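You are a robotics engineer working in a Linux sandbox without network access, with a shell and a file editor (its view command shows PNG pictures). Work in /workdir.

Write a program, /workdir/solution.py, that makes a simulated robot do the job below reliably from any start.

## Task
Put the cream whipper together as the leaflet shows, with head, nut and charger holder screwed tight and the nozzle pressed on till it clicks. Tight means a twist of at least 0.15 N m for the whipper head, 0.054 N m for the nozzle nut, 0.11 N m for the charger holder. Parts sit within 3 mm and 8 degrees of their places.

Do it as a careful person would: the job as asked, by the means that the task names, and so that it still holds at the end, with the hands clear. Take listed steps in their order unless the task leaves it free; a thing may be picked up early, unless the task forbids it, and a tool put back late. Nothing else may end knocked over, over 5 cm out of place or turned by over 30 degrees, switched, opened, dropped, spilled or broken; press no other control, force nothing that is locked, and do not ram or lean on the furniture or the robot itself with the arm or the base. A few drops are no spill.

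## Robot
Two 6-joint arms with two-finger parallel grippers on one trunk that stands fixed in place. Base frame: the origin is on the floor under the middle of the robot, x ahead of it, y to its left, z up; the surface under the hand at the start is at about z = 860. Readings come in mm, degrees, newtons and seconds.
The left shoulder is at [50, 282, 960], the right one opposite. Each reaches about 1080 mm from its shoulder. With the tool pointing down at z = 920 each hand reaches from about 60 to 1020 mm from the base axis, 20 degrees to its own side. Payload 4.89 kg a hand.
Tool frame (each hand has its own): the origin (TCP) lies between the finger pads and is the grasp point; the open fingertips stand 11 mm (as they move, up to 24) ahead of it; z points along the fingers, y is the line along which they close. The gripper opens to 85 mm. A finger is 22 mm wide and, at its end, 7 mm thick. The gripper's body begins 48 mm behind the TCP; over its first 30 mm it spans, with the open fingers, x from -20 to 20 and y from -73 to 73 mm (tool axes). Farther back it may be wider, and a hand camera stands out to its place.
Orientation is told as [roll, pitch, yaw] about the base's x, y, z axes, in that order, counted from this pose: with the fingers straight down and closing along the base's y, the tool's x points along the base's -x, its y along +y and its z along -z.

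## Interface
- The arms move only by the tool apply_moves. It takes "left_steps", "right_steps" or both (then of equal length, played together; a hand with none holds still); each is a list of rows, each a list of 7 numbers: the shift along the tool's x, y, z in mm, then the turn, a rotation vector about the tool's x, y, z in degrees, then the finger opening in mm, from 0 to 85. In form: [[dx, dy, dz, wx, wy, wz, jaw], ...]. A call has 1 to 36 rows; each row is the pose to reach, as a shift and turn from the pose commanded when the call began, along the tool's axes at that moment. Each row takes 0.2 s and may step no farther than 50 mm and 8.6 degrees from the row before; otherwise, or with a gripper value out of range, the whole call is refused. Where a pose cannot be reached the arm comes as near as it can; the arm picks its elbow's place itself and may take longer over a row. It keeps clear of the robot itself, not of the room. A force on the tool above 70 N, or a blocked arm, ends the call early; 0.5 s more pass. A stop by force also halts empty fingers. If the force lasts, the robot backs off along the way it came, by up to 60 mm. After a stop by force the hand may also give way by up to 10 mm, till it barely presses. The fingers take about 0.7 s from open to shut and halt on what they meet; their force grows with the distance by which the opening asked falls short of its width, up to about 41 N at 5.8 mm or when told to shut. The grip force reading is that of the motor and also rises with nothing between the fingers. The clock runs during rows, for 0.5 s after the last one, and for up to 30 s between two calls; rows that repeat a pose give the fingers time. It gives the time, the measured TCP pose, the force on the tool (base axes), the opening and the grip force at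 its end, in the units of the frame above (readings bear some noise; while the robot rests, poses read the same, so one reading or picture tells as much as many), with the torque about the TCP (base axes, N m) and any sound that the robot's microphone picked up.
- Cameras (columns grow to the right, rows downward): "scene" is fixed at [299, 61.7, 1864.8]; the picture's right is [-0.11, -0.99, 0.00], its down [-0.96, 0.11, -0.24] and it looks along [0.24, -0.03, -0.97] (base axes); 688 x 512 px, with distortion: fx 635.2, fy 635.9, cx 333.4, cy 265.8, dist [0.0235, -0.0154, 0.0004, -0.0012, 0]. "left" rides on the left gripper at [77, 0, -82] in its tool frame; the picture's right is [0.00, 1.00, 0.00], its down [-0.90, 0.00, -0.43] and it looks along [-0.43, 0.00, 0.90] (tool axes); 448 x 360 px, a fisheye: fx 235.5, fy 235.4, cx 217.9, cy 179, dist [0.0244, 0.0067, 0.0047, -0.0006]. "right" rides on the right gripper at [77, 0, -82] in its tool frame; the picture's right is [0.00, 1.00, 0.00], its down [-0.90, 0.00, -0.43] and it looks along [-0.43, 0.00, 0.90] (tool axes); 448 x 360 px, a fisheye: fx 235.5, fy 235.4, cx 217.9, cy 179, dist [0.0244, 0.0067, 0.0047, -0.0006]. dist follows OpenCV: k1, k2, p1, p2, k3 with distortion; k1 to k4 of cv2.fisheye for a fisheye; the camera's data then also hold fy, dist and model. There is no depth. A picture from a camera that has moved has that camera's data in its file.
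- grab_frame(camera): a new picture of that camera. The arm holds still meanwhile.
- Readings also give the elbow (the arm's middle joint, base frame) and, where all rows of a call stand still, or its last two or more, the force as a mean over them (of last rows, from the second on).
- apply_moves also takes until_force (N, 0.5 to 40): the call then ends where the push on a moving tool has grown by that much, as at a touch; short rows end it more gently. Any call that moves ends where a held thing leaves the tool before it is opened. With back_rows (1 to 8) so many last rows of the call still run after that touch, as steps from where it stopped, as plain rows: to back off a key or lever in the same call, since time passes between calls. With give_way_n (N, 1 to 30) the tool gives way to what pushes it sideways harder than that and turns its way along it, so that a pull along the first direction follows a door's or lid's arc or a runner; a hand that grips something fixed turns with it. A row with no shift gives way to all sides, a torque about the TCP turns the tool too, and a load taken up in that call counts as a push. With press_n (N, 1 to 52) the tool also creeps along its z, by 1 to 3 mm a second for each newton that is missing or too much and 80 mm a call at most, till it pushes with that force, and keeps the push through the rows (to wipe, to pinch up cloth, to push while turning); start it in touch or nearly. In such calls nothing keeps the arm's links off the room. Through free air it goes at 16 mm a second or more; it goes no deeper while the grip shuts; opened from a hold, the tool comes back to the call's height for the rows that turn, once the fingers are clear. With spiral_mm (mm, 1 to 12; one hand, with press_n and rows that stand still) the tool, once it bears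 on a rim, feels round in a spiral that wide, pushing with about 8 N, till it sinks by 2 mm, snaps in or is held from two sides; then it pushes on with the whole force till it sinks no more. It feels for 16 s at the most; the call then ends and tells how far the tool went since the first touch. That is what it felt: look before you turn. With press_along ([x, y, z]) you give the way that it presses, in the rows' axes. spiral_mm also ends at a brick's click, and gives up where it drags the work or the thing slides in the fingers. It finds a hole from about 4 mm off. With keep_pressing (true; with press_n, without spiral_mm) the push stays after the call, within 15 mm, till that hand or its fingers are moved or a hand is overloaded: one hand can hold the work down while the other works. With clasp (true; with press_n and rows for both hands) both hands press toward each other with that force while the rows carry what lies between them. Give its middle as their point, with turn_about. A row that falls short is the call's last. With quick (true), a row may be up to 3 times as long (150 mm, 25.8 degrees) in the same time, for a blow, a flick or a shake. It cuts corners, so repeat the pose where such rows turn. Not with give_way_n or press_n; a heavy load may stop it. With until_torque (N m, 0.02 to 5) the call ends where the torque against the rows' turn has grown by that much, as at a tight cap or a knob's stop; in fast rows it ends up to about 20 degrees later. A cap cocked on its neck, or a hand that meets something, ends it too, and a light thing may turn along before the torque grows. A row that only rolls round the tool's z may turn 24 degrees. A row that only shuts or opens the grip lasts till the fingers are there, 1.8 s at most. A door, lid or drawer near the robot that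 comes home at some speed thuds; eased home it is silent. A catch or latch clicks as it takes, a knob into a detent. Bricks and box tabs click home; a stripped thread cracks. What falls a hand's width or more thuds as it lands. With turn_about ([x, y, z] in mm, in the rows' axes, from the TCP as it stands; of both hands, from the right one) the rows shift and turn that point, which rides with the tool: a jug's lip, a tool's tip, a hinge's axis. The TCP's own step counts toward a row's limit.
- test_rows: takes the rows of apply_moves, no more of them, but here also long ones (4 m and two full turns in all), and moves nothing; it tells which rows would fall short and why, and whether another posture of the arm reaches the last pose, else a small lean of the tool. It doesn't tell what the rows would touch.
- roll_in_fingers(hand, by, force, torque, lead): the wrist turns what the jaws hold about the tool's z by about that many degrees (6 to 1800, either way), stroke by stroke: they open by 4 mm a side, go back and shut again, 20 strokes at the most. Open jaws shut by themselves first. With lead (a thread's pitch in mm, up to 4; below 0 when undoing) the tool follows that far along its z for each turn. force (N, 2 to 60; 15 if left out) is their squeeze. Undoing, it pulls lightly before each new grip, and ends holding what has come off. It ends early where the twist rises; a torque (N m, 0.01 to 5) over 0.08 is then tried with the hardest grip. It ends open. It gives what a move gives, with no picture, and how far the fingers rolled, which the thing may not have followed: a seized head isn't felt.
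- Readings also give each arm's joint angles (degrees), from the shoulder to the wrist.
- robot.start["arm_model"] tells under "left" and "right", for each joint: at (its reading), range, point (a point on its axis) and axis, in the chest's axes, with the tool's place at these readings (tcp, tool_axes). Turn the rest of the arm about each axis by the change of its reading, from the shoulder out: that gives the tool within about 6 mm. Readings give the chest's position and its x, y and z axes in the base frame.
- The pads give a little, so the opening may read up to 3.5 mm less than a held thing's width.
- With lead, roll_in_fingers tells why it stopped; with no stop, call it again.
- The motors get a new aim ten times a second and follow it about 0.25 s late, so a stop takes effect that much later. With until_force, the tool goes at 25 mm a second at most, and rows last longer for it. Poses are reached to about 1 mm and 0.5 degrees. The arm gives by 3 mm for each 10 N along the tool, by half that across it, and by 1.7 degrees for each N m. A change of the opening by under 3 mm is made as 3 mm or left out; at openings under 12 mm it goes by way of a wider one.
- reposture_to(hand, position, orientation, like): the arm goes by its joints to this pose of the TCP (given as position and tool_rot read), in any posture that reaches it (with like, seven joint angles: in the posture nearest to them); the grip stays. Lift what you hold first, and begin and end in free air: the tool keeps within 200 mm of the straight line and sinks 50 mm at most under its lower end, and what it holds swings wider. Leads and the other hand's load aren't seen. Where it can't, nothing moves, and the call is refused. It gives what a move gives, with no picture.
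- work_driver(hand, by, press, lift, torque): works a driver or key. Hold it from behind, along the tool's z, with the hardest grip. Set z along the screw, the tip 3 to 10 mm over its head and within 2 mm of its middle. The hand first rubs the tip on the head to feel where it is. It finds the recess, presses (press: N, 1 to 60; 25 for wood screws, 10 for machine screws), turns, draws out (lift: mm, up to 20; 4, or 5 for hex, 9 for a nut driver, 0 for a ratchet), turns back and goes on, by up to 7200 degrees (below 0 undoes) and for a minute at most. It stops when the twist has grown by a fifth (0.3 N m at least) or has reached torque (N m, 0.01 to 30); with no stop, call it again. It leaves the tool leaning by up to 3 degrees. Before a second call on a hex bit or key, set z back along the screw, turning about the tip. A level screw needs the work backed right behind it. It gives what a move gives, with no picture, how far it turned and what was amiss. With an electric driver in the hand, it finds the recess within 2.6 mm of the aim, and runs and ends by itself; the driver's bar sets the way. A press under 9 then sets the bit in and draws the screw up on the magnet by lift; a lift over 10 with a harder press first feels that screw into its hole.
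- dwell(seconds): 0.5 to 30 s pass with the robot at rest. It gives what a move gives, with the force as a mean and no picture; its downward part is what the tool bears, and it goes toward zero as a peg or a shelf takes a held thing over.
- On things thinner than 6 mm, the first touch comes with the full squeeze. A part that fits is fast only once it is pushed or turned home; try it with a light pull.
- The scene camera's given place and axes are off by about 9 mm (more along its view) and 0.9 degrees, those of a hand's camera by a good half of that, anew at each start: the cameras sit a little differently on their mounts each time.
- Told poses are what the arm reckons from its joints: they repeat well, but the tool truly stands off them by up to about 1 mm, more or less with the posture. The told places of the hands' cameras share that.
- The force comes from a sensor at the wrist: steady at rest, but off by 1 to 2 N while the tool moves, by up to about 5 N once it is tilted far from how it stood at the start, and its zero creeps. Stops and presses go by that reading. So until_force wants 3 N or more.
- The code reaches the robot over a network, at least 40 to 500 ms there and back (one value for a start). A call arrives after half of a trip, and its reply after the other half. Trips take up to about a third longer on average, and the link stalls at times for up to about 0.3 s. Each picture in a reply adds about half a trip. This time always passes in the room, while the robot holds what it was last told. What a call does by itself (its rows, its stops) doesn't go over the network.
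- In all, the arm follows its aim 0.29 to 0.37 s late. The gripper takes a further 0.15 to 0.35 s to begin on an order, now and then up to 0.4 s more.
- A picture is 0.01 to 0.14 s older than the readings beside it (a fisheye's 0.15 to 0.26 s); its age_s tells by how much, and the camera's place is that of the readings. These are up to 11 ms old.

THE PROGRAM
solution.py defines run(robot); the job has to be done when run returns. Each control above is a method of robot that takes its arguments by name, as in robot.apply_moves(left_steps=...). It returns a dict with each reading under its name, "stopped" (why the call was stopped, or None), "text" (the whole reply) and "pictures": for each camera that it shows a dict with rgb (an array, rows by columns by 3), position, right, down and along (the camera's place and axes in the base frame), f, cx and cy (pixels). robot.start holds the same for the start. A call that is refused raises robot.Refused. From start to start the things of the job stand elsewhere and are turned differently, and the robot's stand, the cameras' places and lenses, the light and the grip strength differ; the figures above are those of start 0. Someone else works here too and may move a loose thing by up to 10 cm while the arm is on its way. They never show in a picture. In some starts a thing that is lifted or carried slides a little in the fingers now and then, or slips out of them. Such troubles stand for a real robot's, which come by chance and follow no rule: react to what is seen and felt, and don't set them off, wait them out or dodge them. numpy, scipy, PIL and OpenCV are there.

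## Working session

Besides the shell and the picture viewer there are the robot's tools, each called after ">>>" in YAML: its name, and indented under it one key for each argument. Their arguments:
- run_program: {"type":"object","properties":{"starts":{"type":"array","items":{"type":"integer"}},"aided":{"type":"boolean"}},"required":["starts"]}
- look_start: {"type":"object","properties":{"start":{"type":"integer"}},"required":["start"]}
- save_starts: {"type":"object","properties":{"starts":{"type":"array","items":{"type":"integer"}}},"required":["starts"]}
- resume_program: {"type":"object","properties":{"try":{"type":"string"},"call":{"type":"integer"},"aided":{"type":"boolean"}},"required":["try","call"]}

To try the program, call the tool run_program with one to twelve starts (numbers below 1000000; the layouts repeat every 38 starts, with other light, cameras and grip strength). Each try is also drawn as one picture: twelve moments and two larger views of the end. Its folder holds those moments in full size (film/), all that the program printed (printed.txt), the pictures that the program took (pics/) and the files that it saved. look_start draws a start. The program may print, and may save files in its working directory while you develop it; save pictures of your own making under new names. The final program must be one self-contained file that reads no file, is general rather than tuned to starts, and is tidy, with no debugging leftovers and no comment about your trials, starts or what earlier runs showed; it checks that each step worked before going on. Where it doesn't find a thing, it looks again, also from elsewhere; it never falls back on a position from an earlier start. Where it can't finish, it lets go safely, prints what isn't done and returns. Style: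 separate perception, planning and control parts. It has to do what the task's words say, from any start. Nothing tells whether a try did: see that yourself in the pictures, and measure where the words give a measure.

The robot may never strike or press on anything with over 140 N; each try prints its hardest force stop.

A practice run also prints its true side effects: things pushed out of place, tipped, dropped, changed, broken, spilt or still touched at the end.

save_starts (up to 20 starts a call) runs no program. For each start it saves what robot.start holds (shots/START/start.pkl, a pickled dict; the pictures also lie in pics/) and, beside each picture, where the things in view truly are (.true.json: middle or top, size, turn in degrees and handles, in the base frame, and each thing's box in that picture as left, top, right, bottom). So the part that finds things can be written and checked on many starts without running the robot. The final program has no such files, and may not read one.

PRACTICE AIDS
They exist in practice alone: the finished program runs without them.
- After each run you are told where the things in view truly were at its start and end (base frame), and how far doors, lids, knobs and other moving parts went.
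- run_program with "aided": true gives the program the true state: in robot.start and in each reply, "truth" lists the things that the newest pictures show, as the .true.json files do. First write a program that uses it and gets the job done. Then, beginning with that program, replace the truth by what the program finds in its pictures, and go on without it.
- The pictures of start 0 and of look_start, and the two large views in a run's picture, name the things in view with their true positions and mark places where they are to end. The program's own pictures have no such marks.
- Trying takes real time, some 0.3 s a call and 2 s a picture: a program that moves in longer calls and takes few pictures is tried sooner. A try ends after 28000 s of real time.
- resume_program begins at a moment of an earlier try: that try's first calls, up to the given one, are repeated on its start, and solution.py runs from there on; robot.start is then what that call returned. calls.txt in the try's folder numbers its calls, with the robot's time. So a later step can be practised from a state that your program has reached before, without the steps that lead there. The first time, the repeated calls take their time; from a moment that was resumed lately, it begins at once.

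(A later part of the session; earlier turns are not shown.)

```bash
cd /workdir && wc -l src/*.py dev/*.py && cat src/a_shapes.py
```

```text
   385 src/a_shapes.py
   154 src/b_view.py
   240 src/c_find.py
    65 src/d_kin.py
   307 src/e_plan.py
   125 src/f_arm.py
   441 src/g_job.py
    31 dev/ba.py
     5 dev/build.py
    42 dev/collect.py
  1717 dev/core.py
    22 dev/dbg.py
    61 dev/e1.py
    20 dev/e2.py
     6 dev/ed.py
    48 dev/edge.py
    40 dev/fit2.py
    43 dev/fit3.py
    60 dev/fitdims.py
    28 dev/gt.py
    48 dev/lib.py
    76 dev/log.py
    14 dev/mont.py
    22 dev/off.py
    26 dev/rv.py
    16 dev/survey.py
    11 dev/t1.py
    18 dev/t2.py
    14 dev/t3.py
    23 dev/t4.py
    34 dev/vis.py
    42 dev/x.py
  4184 total
"""Puts the cream whipper together: tube, gasket, head, nut, nozzle, charger, holder.

Lengths are in mm, angles in degrees, forces in N, torques in N m.
"""
import contextlib
import itertools
from collections import namedtuple

import cv2
import numpy as np
from scipy.optimize import least_squares
from scipy.spatial.distance import cdist
from scipy.spatial.transform import Rotation


class Setback(Exception):
    """A step did not work out; it may be tried again."""


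class Lost(Setback):
    """A thing is not where it was; the table has to be looked over again."""


# ======================================================================================
# Geometry
# ======================================================================================

X, Y, Z = np.eye(3)
TOOL_DOWN = np.diag([-1.0, 1.0, -1.0])


def unit(v):
    v = np.asarray(v, float)
    return v / (np.linalg.norm(v, axis=-1, keepdims=True) + 1e-12)


def turn(vector):
    """Rotation matrix of a rotation vector in degrees."""
    return cv2.Rodrigues(np.radians(np.asarray(vector, float)))[0]


def turn_vector(matrix):
    return Rotation.from_matrix(matrix).as_rotvec(degrees=True)


def heading(angle):
    return np.array([np.cos(np.radians(angle)), np.sin(np.radians(angle)), 0.0])


def bearing(v):
    return float(np.degrees(np.arctan2(v[1], v[0])))


def wrap(angle, period=360.0):
    return (angle + period / 2) % period - period / 2


def flat_distance(a, b):
    return float(np.hypot(a[0] - b[0], a[1] - b[1]))


class Pose:
    """A rigid placement: position p and axes R (as columns)."""

    def __init__(self, p=(0, 0, 0), R=np.eye(3)):
        self.p, self.R = np.array(p, float), np.array(R, float)

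    def __matmul__(self, other):
        return Pose(self.p + self.R @ other.p, self.R @ other.R)

    def inverse(self):
        return Pose(-self.R.T @ self.p, self.R.T)

    def to_world(self, points):
        return np.asarray(points, float) @ self.R.T + self.p

    def to_local(self, points):
        return (np.asarray(points, float) - self.p) @ self.R

    def shifted(self, step):
        return Pose(self.p + step, self.R)

    def at_height(self, z):
        return Pose([self.p[0], self.p[1], z], self.R)

    def turned(self, vector, pivot):
        R = turn(vector)
        return Pose(pivot + R @ (self.p - pivot), R @ self.R)

    @property
    def axis(self):
        return self.R[:, 2]

    @property
    def yaw(self):
        return bearing(self.R[:, 0])


def upright(p, yaw=0.0):
    return Pose(p, turn(Z * yaw))


def along(p, axis):
    """Pose at p whose z is the given axis."""
    z = unit(axis)
    y = unit(np.cross(z, Z if abs(z[2]) < 0.9 else X))
    return Pose(p, np.column_stack([np.cross(y, z), y, z]))


def tool_pose(p, yaw=0.0, lean=0.0):
    """Fingers down, camera looking toward yaw; lean swings the fingers that way too."""
    return Pose(p, turn(Z * yaw) @ turn(-Y * lean) @ TOOL_DOWN)


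# ======================================================================================
# The parts, as solids of revolution
# ======================================================================================

class Lathe:
    """Outline (radius, height[, shows as a line]) run anticlockwise, spun about its z."""

    CELL, SKIN = 0.2, 2

    def __init__(self, outline, place=Pose()):
        self.outline, self.place = outline, place
        self.corners = np.array([c[:2] for c in outline], float)
        self.lined = np.array([len(c) > 2 for c in outline])
        self.sides = np.roll(self.corners, -1, axis=0) - self.corners
        self.normals = unit(self.sides[:, ::-1] * [1, -1])
        self.radius, self.top = self.corners.max(axis=0)
        mask = np.zeros((int(self.top / self.CELL) + 4, int(self.radius / self.CELL) + 4), np.uint8)
        cv2.fillPoly(mask, [np.round(self.corners / self.CELL + [0, 1]).astype(np.int32)], 1)
        self.solid = cv2.erode(mask, np.ones((2 * self.SKIN + 1,) * 2, np.uint8)) > 0

    def skin(self, gap=4.0):
        """Points spread over the surface."""
        rings = [corner + side * share for corner, side in zip(self.corners, self.sides)
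                 for share in np.arange(0, 1, gap / (np.linalg.norm(side) + 1e-6))]
        return self.place.to_world([r * heading(angle) + Z * z for r, z in rings
                                    for angle in np.linspace(0, 360, int(2 * np.pi * r / gap) + 2)[1:]])

    def blocks(self, points, eye):
        """Which of the points this solid hides from the eye (all in its own frame)."""
        middle = Z * self.top / 2
        reach = np.hypot(self.radius, self.top / 2)
        way = unit(eye - points)
        nearest = ((middle - points) * way).sum(axis=1)
        miss = np.linalg.norm(points + way * nearest[:, None] - middle, axis=1)
        near = (miss < reach) & (nearest > -reach)
        hidden = np.zeros(len(points), bool)
        if near.any():
            steps = np.maximum(nearest[near] - reach, 0.7)[:, None] + reach * 2 * np.linspace(0, 1, 48) ** 1.6
            q = points[near, None] + way[near, None] * steps[..., None]
            row = np.clip(q[..., 2] / self.CELL + 1.5, 0, self.solid.shape[0] - 1).astype(int)
            col = np.minimum(np.hypot(q[..., 0], q[..., 1]) / self.CELL + 0.5, self.solid.shape[1] - 1)
            hidden[near] = self.solid[row, col.astype(int)].any(axis=1)
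        return hidden

    def edges(self, eye, gap):
        """Points and tangents of the contour and of the lined rims, as seen from the eye."""
        points, tangents = [], []
        off, toward = np.hypot(eye[0], eye[1]) + 1e-6, np.arctan2(eye[1], eye[0])
        for i, (r, z) in enumerate(self.corners):
            if r <= 0:
                continue
            count = max(10, int(2 * np.pi * r / gap))
            a = toward + (np.arange(count) + 0.5) * 2 * np.pi / count
            sight = np.column_stack([off * np.cos(a - toward) - r, np.full(count, eye[2] - z)])
            before, after = sight @ self.normals[i - 1] > 0, sight @ self.normals[i] > 0
            a = a[(before | after) if self.lined[i] else (before != after)]
            points.append(np.column_stack([r * np.cos(a), r * np.sin(a), np.full(len(a), z)]))
            tangents.append(np.column_stack([-np.sin(a), np.cos(a), 0 * a]))
            dr, dz = self.sides[i]
            cosine = (r + dr / dz * (eye[2] - z)) / off if dz > 0.9 else 1.0
            if abs(cosine) < 1:
                count = max(1, int(round(np.hypot(dr, dz) / gap)))
                share = (np.arange(count)[:, None] + 0.5) / count
                for a in toward + np.arccos(cosine) * np.array([1, -1]):
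                    out = np.array([np.cos(a), np.sin(a), 0.0])
                    points.append(out * r + Z * z + share * (out * dr + Z * dz))
                    tangents.append(np.tile(unit(out * dr + Z * dz), (count, 1)))
        return np.vstack(points), np.vstack(tangents)


class Shape:
    """A part: lathes in one frame, with its foot at the origin and z up as it is fitted.

    Its face (colour, inner and outer radius, lowest and highest z) is where its colour shows.
    """

    def __init__(self, name, face, lathes, lines=()):
        self.name, self.lathes, self.lines = name, lathes, lines
        self.radius, self.height = lathes[0].radius, lathes[0].top
        self.skin = np.vstack([lathe.skin() for lathe in lathes])
        self.colour, inner, outer, low, high = face
        k = np.arange(40) + 0.5
        r = np.sqrt(inner ** 2 + (outer ** 2 - inner ** 2) * k / 40)
        self.face = np.column_stack([r * np.cos(2.4 * k), r * np.sin(2.4 * k), low + (high - low) * (0.755 * k % 1)])

    def hides(self, points, eye):
        hidden = np.zeros(len(points), bool)
        for lathe in self.lathes:
            hidden |= lathe.blocks(lathe.place.to_local(points), lathe.place.to_local(eye))
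        return hidden

    def edges(self, eye, gap):
        found = [(lathe.place, *lathe.edges(lathe.place.to_local(eye), gap)) for lathe in self.lathes]
        for start, end in self.lines:
            steps = np.arange(2 * gap, np.linalg.norm(end - start), 4 * gap)
            found.append((along(start, end - start), np.outer(steps, Z), np.tile(Z, (len(steps), 1))))
        points = np.vstack([place.to_world(p) for place, p, _ in found])
        tangents = np.vstack([t @ place.R.T for place, _, t in found])
        seen = ~self.hides(points, eye)
        return points[seen], tangents[seen]


def rod(start, end, radius):
    span = np.subtract(end, start)
    length = np.linalg.norm(span)
    return Lathe([(0, 0), (radius, 0), (radius, length), (0, length)], along(start, span))


LINE = True
HEAD_DECK = 30.0
INLET = np.array([14.0, 0.0, HEAD_DECK])
STEM = np.array([-16.0, 0.0, HEAD_DECK])
LEVER = [(0, 14.2, 29.2), (0, 20.2, 39.5), (0, 33.4, 38.7), (0, 42.4, 13.4)]

BOTTLE = Shape("bottle", ("black", 0, 14, 135, 135), [Lathe(
    [(0, 0), (31, 0), (31, 107), (21, 120), (21.9, 122), (21.9, 135, LINE), (15.8, 135, LINE), (15.8, 3), (0, 3)])])
MOUTH = Shape("mouth", ("black", 0, 14, 0, 0), [Lathe([(15.8, 0), (21.9, 0), (21.9, 0.2), (15.8, 0.2)])])
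TUBE = Shape("tube", ("white", 15, 20, 44, 44), [Lathe(
    [(11.3, 0, LINE), (14.2, 0), (14.2, 42.3), (21.6, 42.3), (21.6, 43.5, LINE), (14.2, 43.5), (14.2, 52, LINE),
     (11.3, 52, LINE)])])
GASKET = Shape("gasket", ("red", 17.5, 20.5, 3, 3), [Lathe([(15.9, 0), (21.8, 0), (21.8, 3.9), (15.9, 3.9)])])
HEAD = Shape("head", ("steel", 0, 26, HEAD_DECK, HEAD_DECK), [
    Lathe([(24, 0), (28.8, 0), (28.8, 28.6), (27.9, 30.2, LINE), (0, 30.2), (0, 22), (24, 22)]),
    Lathe([(5.9, 0), (10.4, 0), (10.4, 10.4, LINE), (5.9, 10.4, LINE)], Pose(INLET)),
    Lathe([(0, 0), (3.3, 0), (3.3, 12.4), (0, 12.4)], Pose(STEM)),
    *[rod(a, b, 3.1) for a, b in zip(LEVER, LEVER[1:])]])
NUT = Shape("nut", ("steel", 0, 6, 2, 15), [Lathe(
    [(4.2, 0, LINE), (9.2, 0, LINE), (9.2, 15.5, LINE), (3.4, 15.5), (3.4, 24.5, LINE), (0, 24.5), (0, 13), (4.2, 13)])])
NOZZLE = Shape("nozzle", ("white", 0, 6, 2, 29), [Lathe(
    [(4.8, 0, LINE), (8, 0), (8, 11.2, LINE), (8.6, 13.2), (8.6, 24), (7.2, 29.4), (3.8, 37.5), (0, 37.5), (0, 12),
     (4.8, 12)])])
CHARGER = Shape("charger", ("gold", 0, 7, 20, 58), [Lathe(
    [(0, 0), (3.9, 0), (3.9, 11), (8.7, 20.5), (8.7, 55.5), (7.5, 60.7), (4.4, 63.8), (0, 65.3)])])
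HOLDER = Shape("holder", ("black", 0, 12, 3, 71), [Lathe(
    [(10.6, 0, LINE), (14.1, 0, LINE), (14.1, 28), (14.7, 29), (14.7, 66.6, LINE), (10, 73.8, LINE), (0, 73.8),
     (0, 70), (10.6, 70)])])

PARTS = {shape.name: shape for shape in (BOTTLE, HEAD, TUBE, GASKET, HOLDER, CHARGER, NOZZLE, NUT)}
ROLLING = ("nut", "nozzle", "charger", "holder")

# Where a part belongs: its foot in the frame of another part; how far above that it first
# bears on the other, and how far above it the two begin to overlap.
Seat = namedtuple("Seat", "base foot touch entry")
SEATS = {"tube": Seat("bottle", Z * 93, 0, 42),
         "gasket": Seat("bottle", Z * 136.6, 0, 9),
         "head": Seat("bottle", Z * 125, 7.5, 20),
         "nut": Seat("head", STEM, 7.5, 12.4),
         "nozzle": Seat("head", STEM + Z * 16, 7, 8.5),
         "charger": Seat("head", INLET, 0, 10.4),
         "holder": Seat("head", INLET, 5.7, 65.3)}
COVERED_BY = {"head": ("tube", "gasket"), "nozzle": ("nut",), "holder": ("charger",)}

# How a standing part is taken: the fingertips' height over its foot, the width in the jaws,
# their opening before and after, and how far off its axis they close.
Grip = namedtuple("Grip", "height width opening off_centre", defaults=[0])
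GRIPS = {"tube": Grip(45, 28.3, 42),
         "gasket": Grip(0.7, 9.4, 20, 16.8),
         "head": Grip(8, 58, 72),
         "nut": Grip(5.5, 18.3, 29),
         "nozzle": Grip(14, 16.3, 29),
         "charger": Grip(38, 17.7, 29),
         "holder": Grip(57, 28, 40)}

# How a part is screwed: pitch, the push while it runs down, the twists that tell it is snug
# and tight, the fingertips' least height over its seat, and the lift that clears its
# neighbours when the hand turns back.
Thread = namedtuple("Thread", "pitch press snug tight lowest lift")
THREADS = {"head": Thread(3, 12, 0.12, 0.26, 8, 42),
           "nut": Thread(1, 5, 0.07, 0.115, 11.5, 6),
           "holder": Thread(2, 10, 0.12, 0.19, 57, 3)}

TABLE_TOP, BOARD_TOP = 860.0, 872.0
BOARD_HALF = np.array([135.0, 440.0])
BOARD_CORNERS = np.array([[1, 1, 0], [-1, 1, 0], [-1, -1, 0], [1, -1, 0]]) * [*BOARD_HALF, 0]
POST_AT, RING_AT = np.array([-50.0, 220.0, 0.0]), np.array([38.0, -130.0, 0.0])
POST = Shape("post", ("wood", 0, 18, 18, 18), [Lathe([(0, 0), (19, 0), (19, 18), (0, 18)])])
RING = Shape("ring", ("wood", 5, 12, 12, 12), [Lathe([(4.5, 0), (13, 0), (13, 12, LINE), (4.5, 12, LINE)])])
BOARD = Shape("board", ("wood", 0, 100, 0, 0), [Lathe(RING.lathes[0].outline, Pose(RING_AT))],
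              list(zip(BOARD_CORNERS, np.roll(BOARD_CORNERS, 1, axis=0))))


class Thing:
    """A part and where it is."""

    def __init__(self, shape, pose):
        self.shape, self.pose = shape, pose

    @property
    def middle(self):
        return self.pose.p + self.pose.axis * self.shape.height / 2

    @property
    def standing(self):
        return self.pose.axis[2] > 0.9

    def hides(self, points, eye):
        return self.shape.hides(self.pose.to_local(points), self.pose.to_local(eye))

    def shifted(self, step):
        return Thing(self.shape, self.pose.shifted(step))

    def seen_from(self, frame):
        return Thing(self.shape, frame.inverse() @ self.pose)

    def carried_by(self, frame):
        return Thing(self.shape, frame @ self.pose)

    @property
    def skin(self):
        return self.pose.to_world(self.shape.skin)


def lying(shape, p, azimuth):
    """A part on its side on the floor point p, with its top toward the azimuth."""
    axis = heading(azimuth)
    return Thing(shape, along(p + Z * shape.radius - axis * shape.height / 2, axis))


def backdrop():
    """Points, in the board's frame, on the leaflet and on a fence before the other things on the table."""
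    run, rise = np.arange(-500, 501, 12.0), np.arange(0, 265, 12.0)
    leaflet = [(138 + 0.7 * z, y, z) for y in run if abs(y) < 225 for z in rise]
    behind = [(150 + max(0, k - 84), y, min(k, 84)) for y in run if abs(y) > 210 for k in rise]
    beside = [(x, side * (480 + max(0, k - 84)), min(k, 84)) for x in run if abs(x) < 170 for k in rise[:14]
              for side in (1, -1)]
    return np.array(leaflet + behind + beside)


class Scene:
    """What is known of the table: the board, where each part is, and which parts are fitted."""

    def __init__(self, board):
        self.board, self.parts, self.fitted = board, {}, ["bottle"]
        trunk = [(120, y, z) for y in range(-480, 481, 20) for z in range(860, 1001, 20)]
        self.surroundings = np.vstack([board.to_world(backdrop()), trunk])
        self.steadying_arm = np.zeros((0, 3))

    @property
    def fixtures(self):
        return [Thing(POST, self.board @ Pose(POST_AT)), Thing(RING, self.board @ Pose(RING_AT))]

    @property
    def landmark(self):
        """The part by which the whipper is best located at this stage."""
        return next(self.parts[name] for name in ("head", "gasket", "tube", "bottle") if name in self.fitted)

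    @property
    def top(self):
        return max([BOARD_TOP + BOTTLE.height] + [thing.skin[:, 2].max() for thing in self.parts.values()])

    def others(self, *names):
        return [thing for thing in [*self.parts.values(), *self.fixtures] if thing.shape.name not in names]

    def obstacles(self, *names):
        return np.vstack([self.surroundings, self.steadying_arm] + [thing.skin for thing in self.others(*names)])

    def floors(self, p):
        """The heights at which a thing near this point may rest."""
        outside = (np.abs(self.board.to_local(p)[:2]) - BOARD_HALF).max()
        return [BOARD_TOP] * int(outside < 12) + [TABLE_TOP] * int(outside > -4)

    def home(self, name):
        """A part as it stands when it is fitted."""
        return Thing(PARTS[name], self.parts[SEATS[name].base].pose @ Pose(SEATS[name].foot))

    def move_whipper(self, landmark):
        """Takes all fitted parts along to where the landmark is now seen."""
        old = self.landmark.pose
        motion = upright([*landmark.pose.p[:2], old.p[2]], landmark.pose.yaw) @ old.inverse()
        for name in self.fitted:
            self.parts[name] = self.parts[name].carried_by(motion)
```

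```bash
cd /workdir && cat src/g_job.py
```

```text
class Cell:
    """Both arms at the table: gets them about and keeps the scene up to date by looking."""

    PARK = np.array([330.0, 450.0, 1200.0])
    STATIONS = (330, 200, 65)

    def __init__(self, robot):
        self.link = Link(robot)
        self.arms = [Arm(self.link, "left"), Arm(self.link, "right")]
        self.scene, self.steadying = None, None

    def park(self, arm):
        place = tool_pose(self.PARK * [1, arm.side, 1])
        if np.linalg.norm(arm.aim.p - place.p) > 20:
            arm.move(*([place] if self.scene is None else route(arm, self.scene, place)))

    def go(self, arm, goal):
        for other in self.arms:
            if other is not arm and self.steadying is None:
                self.park(other)
        arm.move(*route(arm, self.scene, goal))

    def other(self, arm):
        return self.arms[arm is self.arms[0]]

    def steady(self, plan):
        """Holds the bottle from the side."""
        arm = plan.arm
        arm.set_jaw(85)
        self.go(arm, plan.release)
        self.steadying, self.scene.steadying_arm = plan, arm_skin(arm, plan.grasp, 2 * BOTTLE.radius)
        if arm.feel(plan.release, plan.grasp.p - plan.release.p, force=8, pace=5):
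            raise Setback("the fingers met something on the way to the bottle")
        if abs(arm.set_jaw(0) - 2 * BOTTLE.radius) > 4:
            raise Setback("the jaws did not close on the bottle")

    def release_bottle(self):
        plan = self.steadying
        if plan is not None:
            self.park(self.other(plan.arm))
            self.steadying, self.scene.steadying_arm = None, np.zeros((0, 3))
            plan.arm.set_jaw(85)
            plan.arm.move(plan.release, stride=15)

    def views_from(self, arm, poses):
        views = []
        for pose in poses:
            self.go(arm, pose)
            views.append(arm.view())
        return views

    def find_table(self):
        """Finds the board from where the hands are, else from other places high above the table."""
        for x, y in [(None, None), (480, 260), (380, 300), (600, 220)]:
            if x is not None:
                for arm in self.arms:
                    arm.move(tool_pose([x, arm.side * y, 1210]))
            board = find_board([arm.view() for arm in self.arms])
            if board is not None:
                self.scene = Scene(board)
                return
        raise Setback("the board with the gasket on its post is not to be seen")

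    def sweep(self, arm, across=-25):
        """Views of the arm's own half of the board."""
        board, height = self.scene.board, self.scene.top + 65 - BOARD_TOP
        poses = [tool_pose(board.to_world([across, arm.side * y, height]), board.yaw) for y in self.STATIONS]
        return self.views_from(arm, [pose for pose in poses if arm.reaches(pose)])

    def set_up(self):
        """Finds the bottle, learns how both cameras sit from it, and finds the parts."""
        scene = self.scene
        for across in (-25, 15, -60):
            views = {arm: self.sweep(arm, across) for arm in self.arms}
            _, bottle = best_of(search(views[arm], BOTTLE, scene, []) for arm in self.arms)
            if bottle is not None and all(self.learn_mount(arm, bottle, views[arm]) for arm in self.arms[::-1]):
                break
        else:
            raise Setback("the bottle is not to be seen")
        self.update([view for arm in self.arms for view in views[arm]])
        for arm in self.arms:
            arm.mount = adjust_mount(views[arm], arm.mount, scene)

    def learn_mount(self, arm, bottle, views):
        """Calibrates a camera over the bottle and adds the views taken for it; False if no bottle is there."""
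        bottle = self.scene.parts.get("bottle", bottle)
        above = bottle.pose.p + Z * (BOTTLE.height + 40)
        middle = -arm.side * arm.kinematics.solve(tool_pose(above))[5]
        close = self.views_from(arm, [tool_pose(above, middle + yaw) for yaw in (-120, 0, 120)])
        mount, bottle, share = calibrate(close, bottle)
        if share < 0.55:
            self.scene.parts.pop("bottle", None)
            return False
        arm.mount, self.scene.parts["bottle"] = mount, bottle
        views += close
        for view in views:
            view.set_mount(mount)
        return True

    def update(self, views):
        """Brings the scene in line with views of the whole board."""
        scene = self.scene
        score, landmark = find_whipper(views, scene)
        if score > SEEN:
            scene.move_whipper(landmark)
        known = scene.fixtures + [scene.parts[name] for name in scene.fitted]
        for name, shape in PARTS.items():
            if name not in scene.fitted:
                score, thing = search(views, shape, scene, known)
                scene.parts.pop(name, None)
                if score > SEEN:
                    scene.parts[name] = thing
                    known.append(thing)

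    def survey(self, across):
        self.update([view for arm in self.arms for view in self.sweep(arm, across)])

    def look_at_part(self, arm, name):
        """Measures a loose part close up."""
        scene, thing = self.scene, self.scene.parts[name]
        views = self.views_from(arm, viewpoints(arm, scene, thing, 2 if thing.standing else 3))
        score, seen = best_of(recognise(views, guesses, thing.middle, scene.floors(thing.middle), scene.others(name))
                              for guesses in attitudes(thing.shape))
        if score < SEEN:
            raise Lost(f"the {name} is no longer where it was")
        scene.parts[name] = seen

    def look_at_whipper(self, arm):
        """Measures the whipper close up; returns the views."""
        scene = self.scene
        for _ in range(3):
            before = scene.landmark
            views = self.views_from(arm, viewpoints(arm, scene, before, 2))
            score, seen = find_whipper(views, scene)
            if score < SEEN:
                break
            scene.move_whipper(seen)
            if flat_distance(seen.pose.p, before.pose.p) < 12:
                return views
        raise Lost("the whipper is no longer where it was")


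class Job:
    """Fits the parts one by one, checks each, and tries again where a step goes wrong."""

    TRIES = 8

    def __init__(self, cell):
        self.cell, self.scene, self.arm = cell, cell.scene, cell.arms[0]
        self.on_seat, self.way_back = None, None

    def fit(self, name):
        lost = False
        for attempt in range(self.TRIES):
            try:
                if lost or (name not in self.scene.parts and name != self.on_seat):
                    self.cell.survey((-25, 15, -60)[attempt % 3])
                if name != self.on_seat:
                    self.fetch(name)
                    self.insert(name)
                    self.secure(name)
                self.finish(name)
                return
            except Setback as setback:
                print(f"{name}: {setback}")
                lost = isinstance(setback, Lost)
                self.free_hands()
        raise Setback(f"the {name} could not be fitted")

    def fetch(self, name):
        """Stands the part up if it lies, and takes it from above."""
        for _ in range(5):
            if name not in self.scene.parts:
                raise Lost(f"the {name} is not to be seen")
            self.arm = plan_handling(self.cell.arms, self.scene, name).arm
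            self.arm.set_jaw(max(GRIPS[name].opening, 60))
            self.cell.look_at_part(self.arm, name)
            plan = plan_handling([self.arm], self.scene, name)
            self.hover(name, plan.grasp)
            self.check_still_there(name)
            self.take(name, plan.grasp)
            self.way_back = plan.grasp
            self.withdraw(20)
            if plan.release is None:
                return
            self.set_down(plan.release)
        raise Setback(f"the {name} does not come to stand")

    def hover(self, name, grasp):
        """Brings the open fingers to just above a part."""
        opening, top = GRIPS[name].opening, self.scene.parts[name].skin[:, 2].max()
        self.arm.set_jaw(opening)
        self.cell.go(self.arm, grasp.shifted(way_up(grasp) * (top + 14 - grasp.to_world(Z * fingertip(opening))[2])))

    def check_still_there(self, name):
        thing = self.scene.parts[name]
        score, seen = track([self.arm.view()], thing, self.scene.others(name), 6)
        shift = np.abs((seen.middle - thing.middle) @ self.arm.pose.R)
        if score < SEEN - 0.08:
            raise Lost(f"the {name} is not under the fingers")
        if shift[1] > 3.5 or shift[0] > 2.5 + 0.05 * thing.shape.height:
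            self.scene.parts[name] = seen
            raise Setback(f"the {name} has shifted")

    def descend(self, grasp):
        arm, up = self.arm, way_up(grasp)
        drop = up * ((arm.aim.p - grasp.p) @ up)
        if arm.feel(grasp.shifted(drop), -drop, force=6, pace=4):
            raise Setback("the fingers met something on the way down")

    def take(self, name, grasp):
        """Closes the jaws on a part from just above; returns the torque sensor's zero."""
        arm, grip = self.arm, GRIPS[name]
        self.descend(grasp)
        zero = arm.reading("ft_torque")[2]
        if abs(arm.set_jaw(0) - grip.width) > 2.5:
            raise Setback(f"the jaws did not close on the {name} as they should")
        load = self.scene.parts.pop(name).seen_from(arm.pose)
        between_pads = load.pose.to_world(Z * load.pose.to_local(Z * 16)[2])
        arm.load = load.shifted(-Y * (between_pads[1] + grip.off_centre))
        return zero

    def let_go(self, opening=None):
        """Opens the jaws and enters the part in the scene where it was held."""
        arm, name = self.arm, self.arm.load.shape.name
        self.scene.parts[name], arm.load, self.way_back = arm.load.carried_by(arm.pose), None, None
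        arm.ease()
        arm.set_jaw(opening or GRIPS[name].opening)

    def withdraw(self, height):
        arm = self.arm
        arm.follow([arm.aim.shifted(way_up(arm.aim) * height * share) for share in (0.1, 0.3, 0.6, 1)])

    def set_down(self, release):
        arm, name = self.arm, self.arm.load.shape.name
        self.cell.go(arm, release.shifted(Z * 16))
        self.check_width()
        arm.feel(release.shifted(Z * 16), -Z * 21)
        self.let_go()
        self.withdraw(self.scene.parts[name].skin[:, 2].max() - BOARD_TOP + 15)

    def check_width(self):
        name = self.arm.load.shape.name
        if self.arm.opening < GRIPS[name].width - 3.5:
            self.arm.load = None
            raise Lost(f"the {name} has slipped out")

    def insert(self, name):
        """Carries the held part to its seat and lowers it until it bears."""
        arm, seat = self.arm, SEATS[name]
        views = self.cell.look_at_whipper(arm)
        self.check_width()
        score, load = check_hold(views, arm.load)
        seated = plan_insertion(arm, self.scene, name)
        self.cell.go(arm, seated.shifted(Z * (seat.entry + 12)))
        self.on_seat = name
        self.check_width()
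        check_hold([arm.view()], arm.load)
        if name == "gasket":
            arm.feel(arm.aim, -Z * 12)
        else:
            self.find_hole(name, seated.shifted(Z * seat.touch))
        self.way_back = None

    def find_hole(self, name, bearing_pose):
        """Lowers the held part; where it lands on a rim, lifts it a little and tries close by."""
        arm, top = self.arm, self.arm.aim.p[2]
        nearby = [radius * heading(angle + 25 * radius) for radius in (1.2, 2.4) for angle in range(0, 360, 60)]
        for shift in [np.zeros(3)] + nearby:
            start = bearing_pose.shifted(shift).at_height(top)
            if shift.any():
                arm.follow([arm.aim.at_height(top), start])
            touched = arm.feel(start, Z * (bearing_pose.p[2] - 5 - top))
            self.check_width()
            high, top = arm.pose.p[2] - bearing_pose.p[2], arm.pose.p[2] + 3
            if not touched or high < -2.5:
                break
            if high < 2.2:
                return
        raise Setback(f"the {name} does not go onto its seat")

    def secure(self, name):
        """Sends the held part home from where it bears on its seat, and lets it go."""
        if name in THREADS:
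            self.run_down(name)
        else:
            if name == "nozzle":
                self.push_till_click((28, 36, 43))
            self.let_go(16 if name == "gasket" else None)
        self.withdraw(25)
        if name == "gasket":
            self.square_up()

    def run_down(self, name):
        """Screws the held part down, stroke by stroke, till it is snug."""
        arm, thread, home = self.arm, THREADS[name], self.scene.home(name).pose.p
        gap = arm.load.carried_by(arm.pose).pose.p[2] - home[2]
        while True:
            stroke = arm.stroke(arm.angles)
            snug = arm.press(arm.rolled(stroke - 2, 12), thread.press, until_torque=thread.snug)
            self.check_width()
            gap -= thread.pitch * (stroke - arm.stroke(arm.angles)) / 360
            self.let_go()
            self.scene.parts[name] = Thing(PARTS[name], upright(home + Z * max(gap, 0), self.scene.parts[name].pose.yaw))
            self.withdraw(thread.lift)
            if snug or gap < -2:
                return
            grasp = plan_regrip(arm, self.scene, name).grasp
            arm.roll_toward(grasp)
            self.take(name, grasp)

    def push_till_click(self, forces):
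        for force in forces:
            self.arm.press([self.arm.aim] * 6, force)
            if "snap" in self.cell.link.readings["text"]:
                return

    def square_up(self):
        """Centres the gasket and the tube on the bottle's neck by two pinches across each other."""
        arm, width = self.arm, 2 * MOUTH.radius
        neck = self.scene.parts["bottle"].pose.p + Z * (BOTTLE.height - 6)
        first, second = plan_fingering(arm, self.scene, "gasket", neck, width, (0, -90))
        arm.set_jaw(75)
        self.cell.go(arm, first.shifted(Z * 28))
        self.descend(first)
        for pose in (first, second):
            arm.roll_toward(pose)
            arm.set_jaw(width - 3)
            arm.set_jaw(width + 14)
        self.withdraw(30)

    def touch_top(self, name):
        """Feels with shut fingertips how much too high a part sits on its seat; None if it isn't there."""
        arm, top = self.arm, self.scene.home(name).pose.p + Z * PARTS[name].height
        (pose,), rise = plan_fingering(arm, self.scene, name, top, 0), SEATS[name].entry + 5
        arm.set_jaw(0)
        self.cell.go(arm, pose.shifted(Z * rise))
        return arm.pose.p[2] - pose.p[2] if arm.feel(pose.shifted(Z * rise), -Z * (rise + 5)) else None

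    def inspect(self, name):
        """The part as it sits on the whipper, or None if it isn't there."""
        scene, home = self.scene, self.scene.home(name)
        scene.parts[name] = Thing(home.shape, upright(home.pose.p, scene.parts.get(name, home).pose.yaw))
        scene.fitted.append(name)
        try:
            self.arm.set_jaw(70)
            views = self.cell.look_at_whipper(self.arm)
        except Lost:
            if scene.landmark.shape.name == name:
                return None
            raise
        finally:
            scene.fitted.pop()
        if name == "nut":
            high = self.touch_top(name)
            self.withdraw(20)
            return None if high is None else scene.parts[name].shifted(Z * high)
        others = [scene.parts[other] for other in scene.fitted[1:] if other not in COVERED_BY.get(name, ())]
        score, seen = gauge(views, scene.parts[name], others, min(SEATS[name].entry, 14))
        return seen if score > SEEN else None

    def finish(self, name):
        """Checks that a part sits as it should, and makes it tight if it is screwed."""
        scene, seen = self.scene, self.inspect(name)
        if seen is None:
            self.on_seat = None
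            del scene.parts[name]
            raise Lost(f"the {name} is not on the whipper")
        if np.linalg.norm(seen.middle - scene.home(name).middle) > 2.6 or seen.pose.axis[2] < np.cos(np.radians(6)):
            scene.parts[name] = seen
            self.mend(name)
            raise Setback(f"the {name} did not sit right")
        if name in THREADS:
            self.tighten(name)
        scene.parts[name] = Thing(PARTS[name], upright(scene.home(name).pose.p, scene.parts[name].pose.yaw))
        scene.fitted.append(name)

    def mend(self, name):
        if name == "gasket":
            self.square_up()
        elif name == "nozzle":
            if self.touch_top(name) is not None:
                self.push_till_click((40, 52))
                self.arm.ease()
        else:
            grasp = plan_regrip(self.arm, self.scene, name).grasp
            self.hover(name, grasp)
            self.take(name, grasp)
            if name not in THREADS:
                self.withdraw(SEATS[name].entry + 10)
                self.insert(name)
            self.secure(name)

    def tighten(self, name):
        """Twists a snug part in small steps till it is tight, while the other hand holds the bottle.

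        Where that hand finds no room, a push from above has to keep the bottle from turning.
        """
        cell, plan = self.cell, plan_steadying(self.cell.arms, self.scene, name)
        if plan is not None:
            cell.steady(plan)
            self.arm = cell.other(plan.arm)
        arm, grasp = self.arm, plan_regrip(self.arm, self.scene, name, LAST_STROKE).grasp
        self.hover(name, grasp)
        zero = self.take(name, grasp)
        for _ in range(int(LAST_STROKE / 2)):
            arm.press(arm.rolled(2, 2), 16 if plan is None else 5)
            if arm.twist - zero > THREADS[name].tight:
                self.free_hands()
                return
        raise Setback(f"the {name} does not come tight")

    def free_hands(self):
        """Puts back what the hand holds, or leaves it on its seat, and draws the hands away."""
        arm = self.arm
        if arm.load is not None and self.way_back is not None:
            self.withdraw(SEATS[arm.load.shape.name].entry + 10)
            self.set_down(self.way_back)
            self.on_seat = None
            return
        if arm.load is not None:
            self.let_go()
        elif arm.jaw < 10 and arm.opening > 2:
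            arm.set_jaw(arm.opening + 12)
        self.withdraw(45)
        self.cell.release_bottle()


def run(robot):
    cell = Cell(robot)
    try:
        cell.find_table()
        cell.set_up()
        job = Job(cell)
        for name in SEATS:
            job.fit(name)
    except Setback as setback:
        print(setback)
    for arm in cell.arms:
        cell.park(arm)
```

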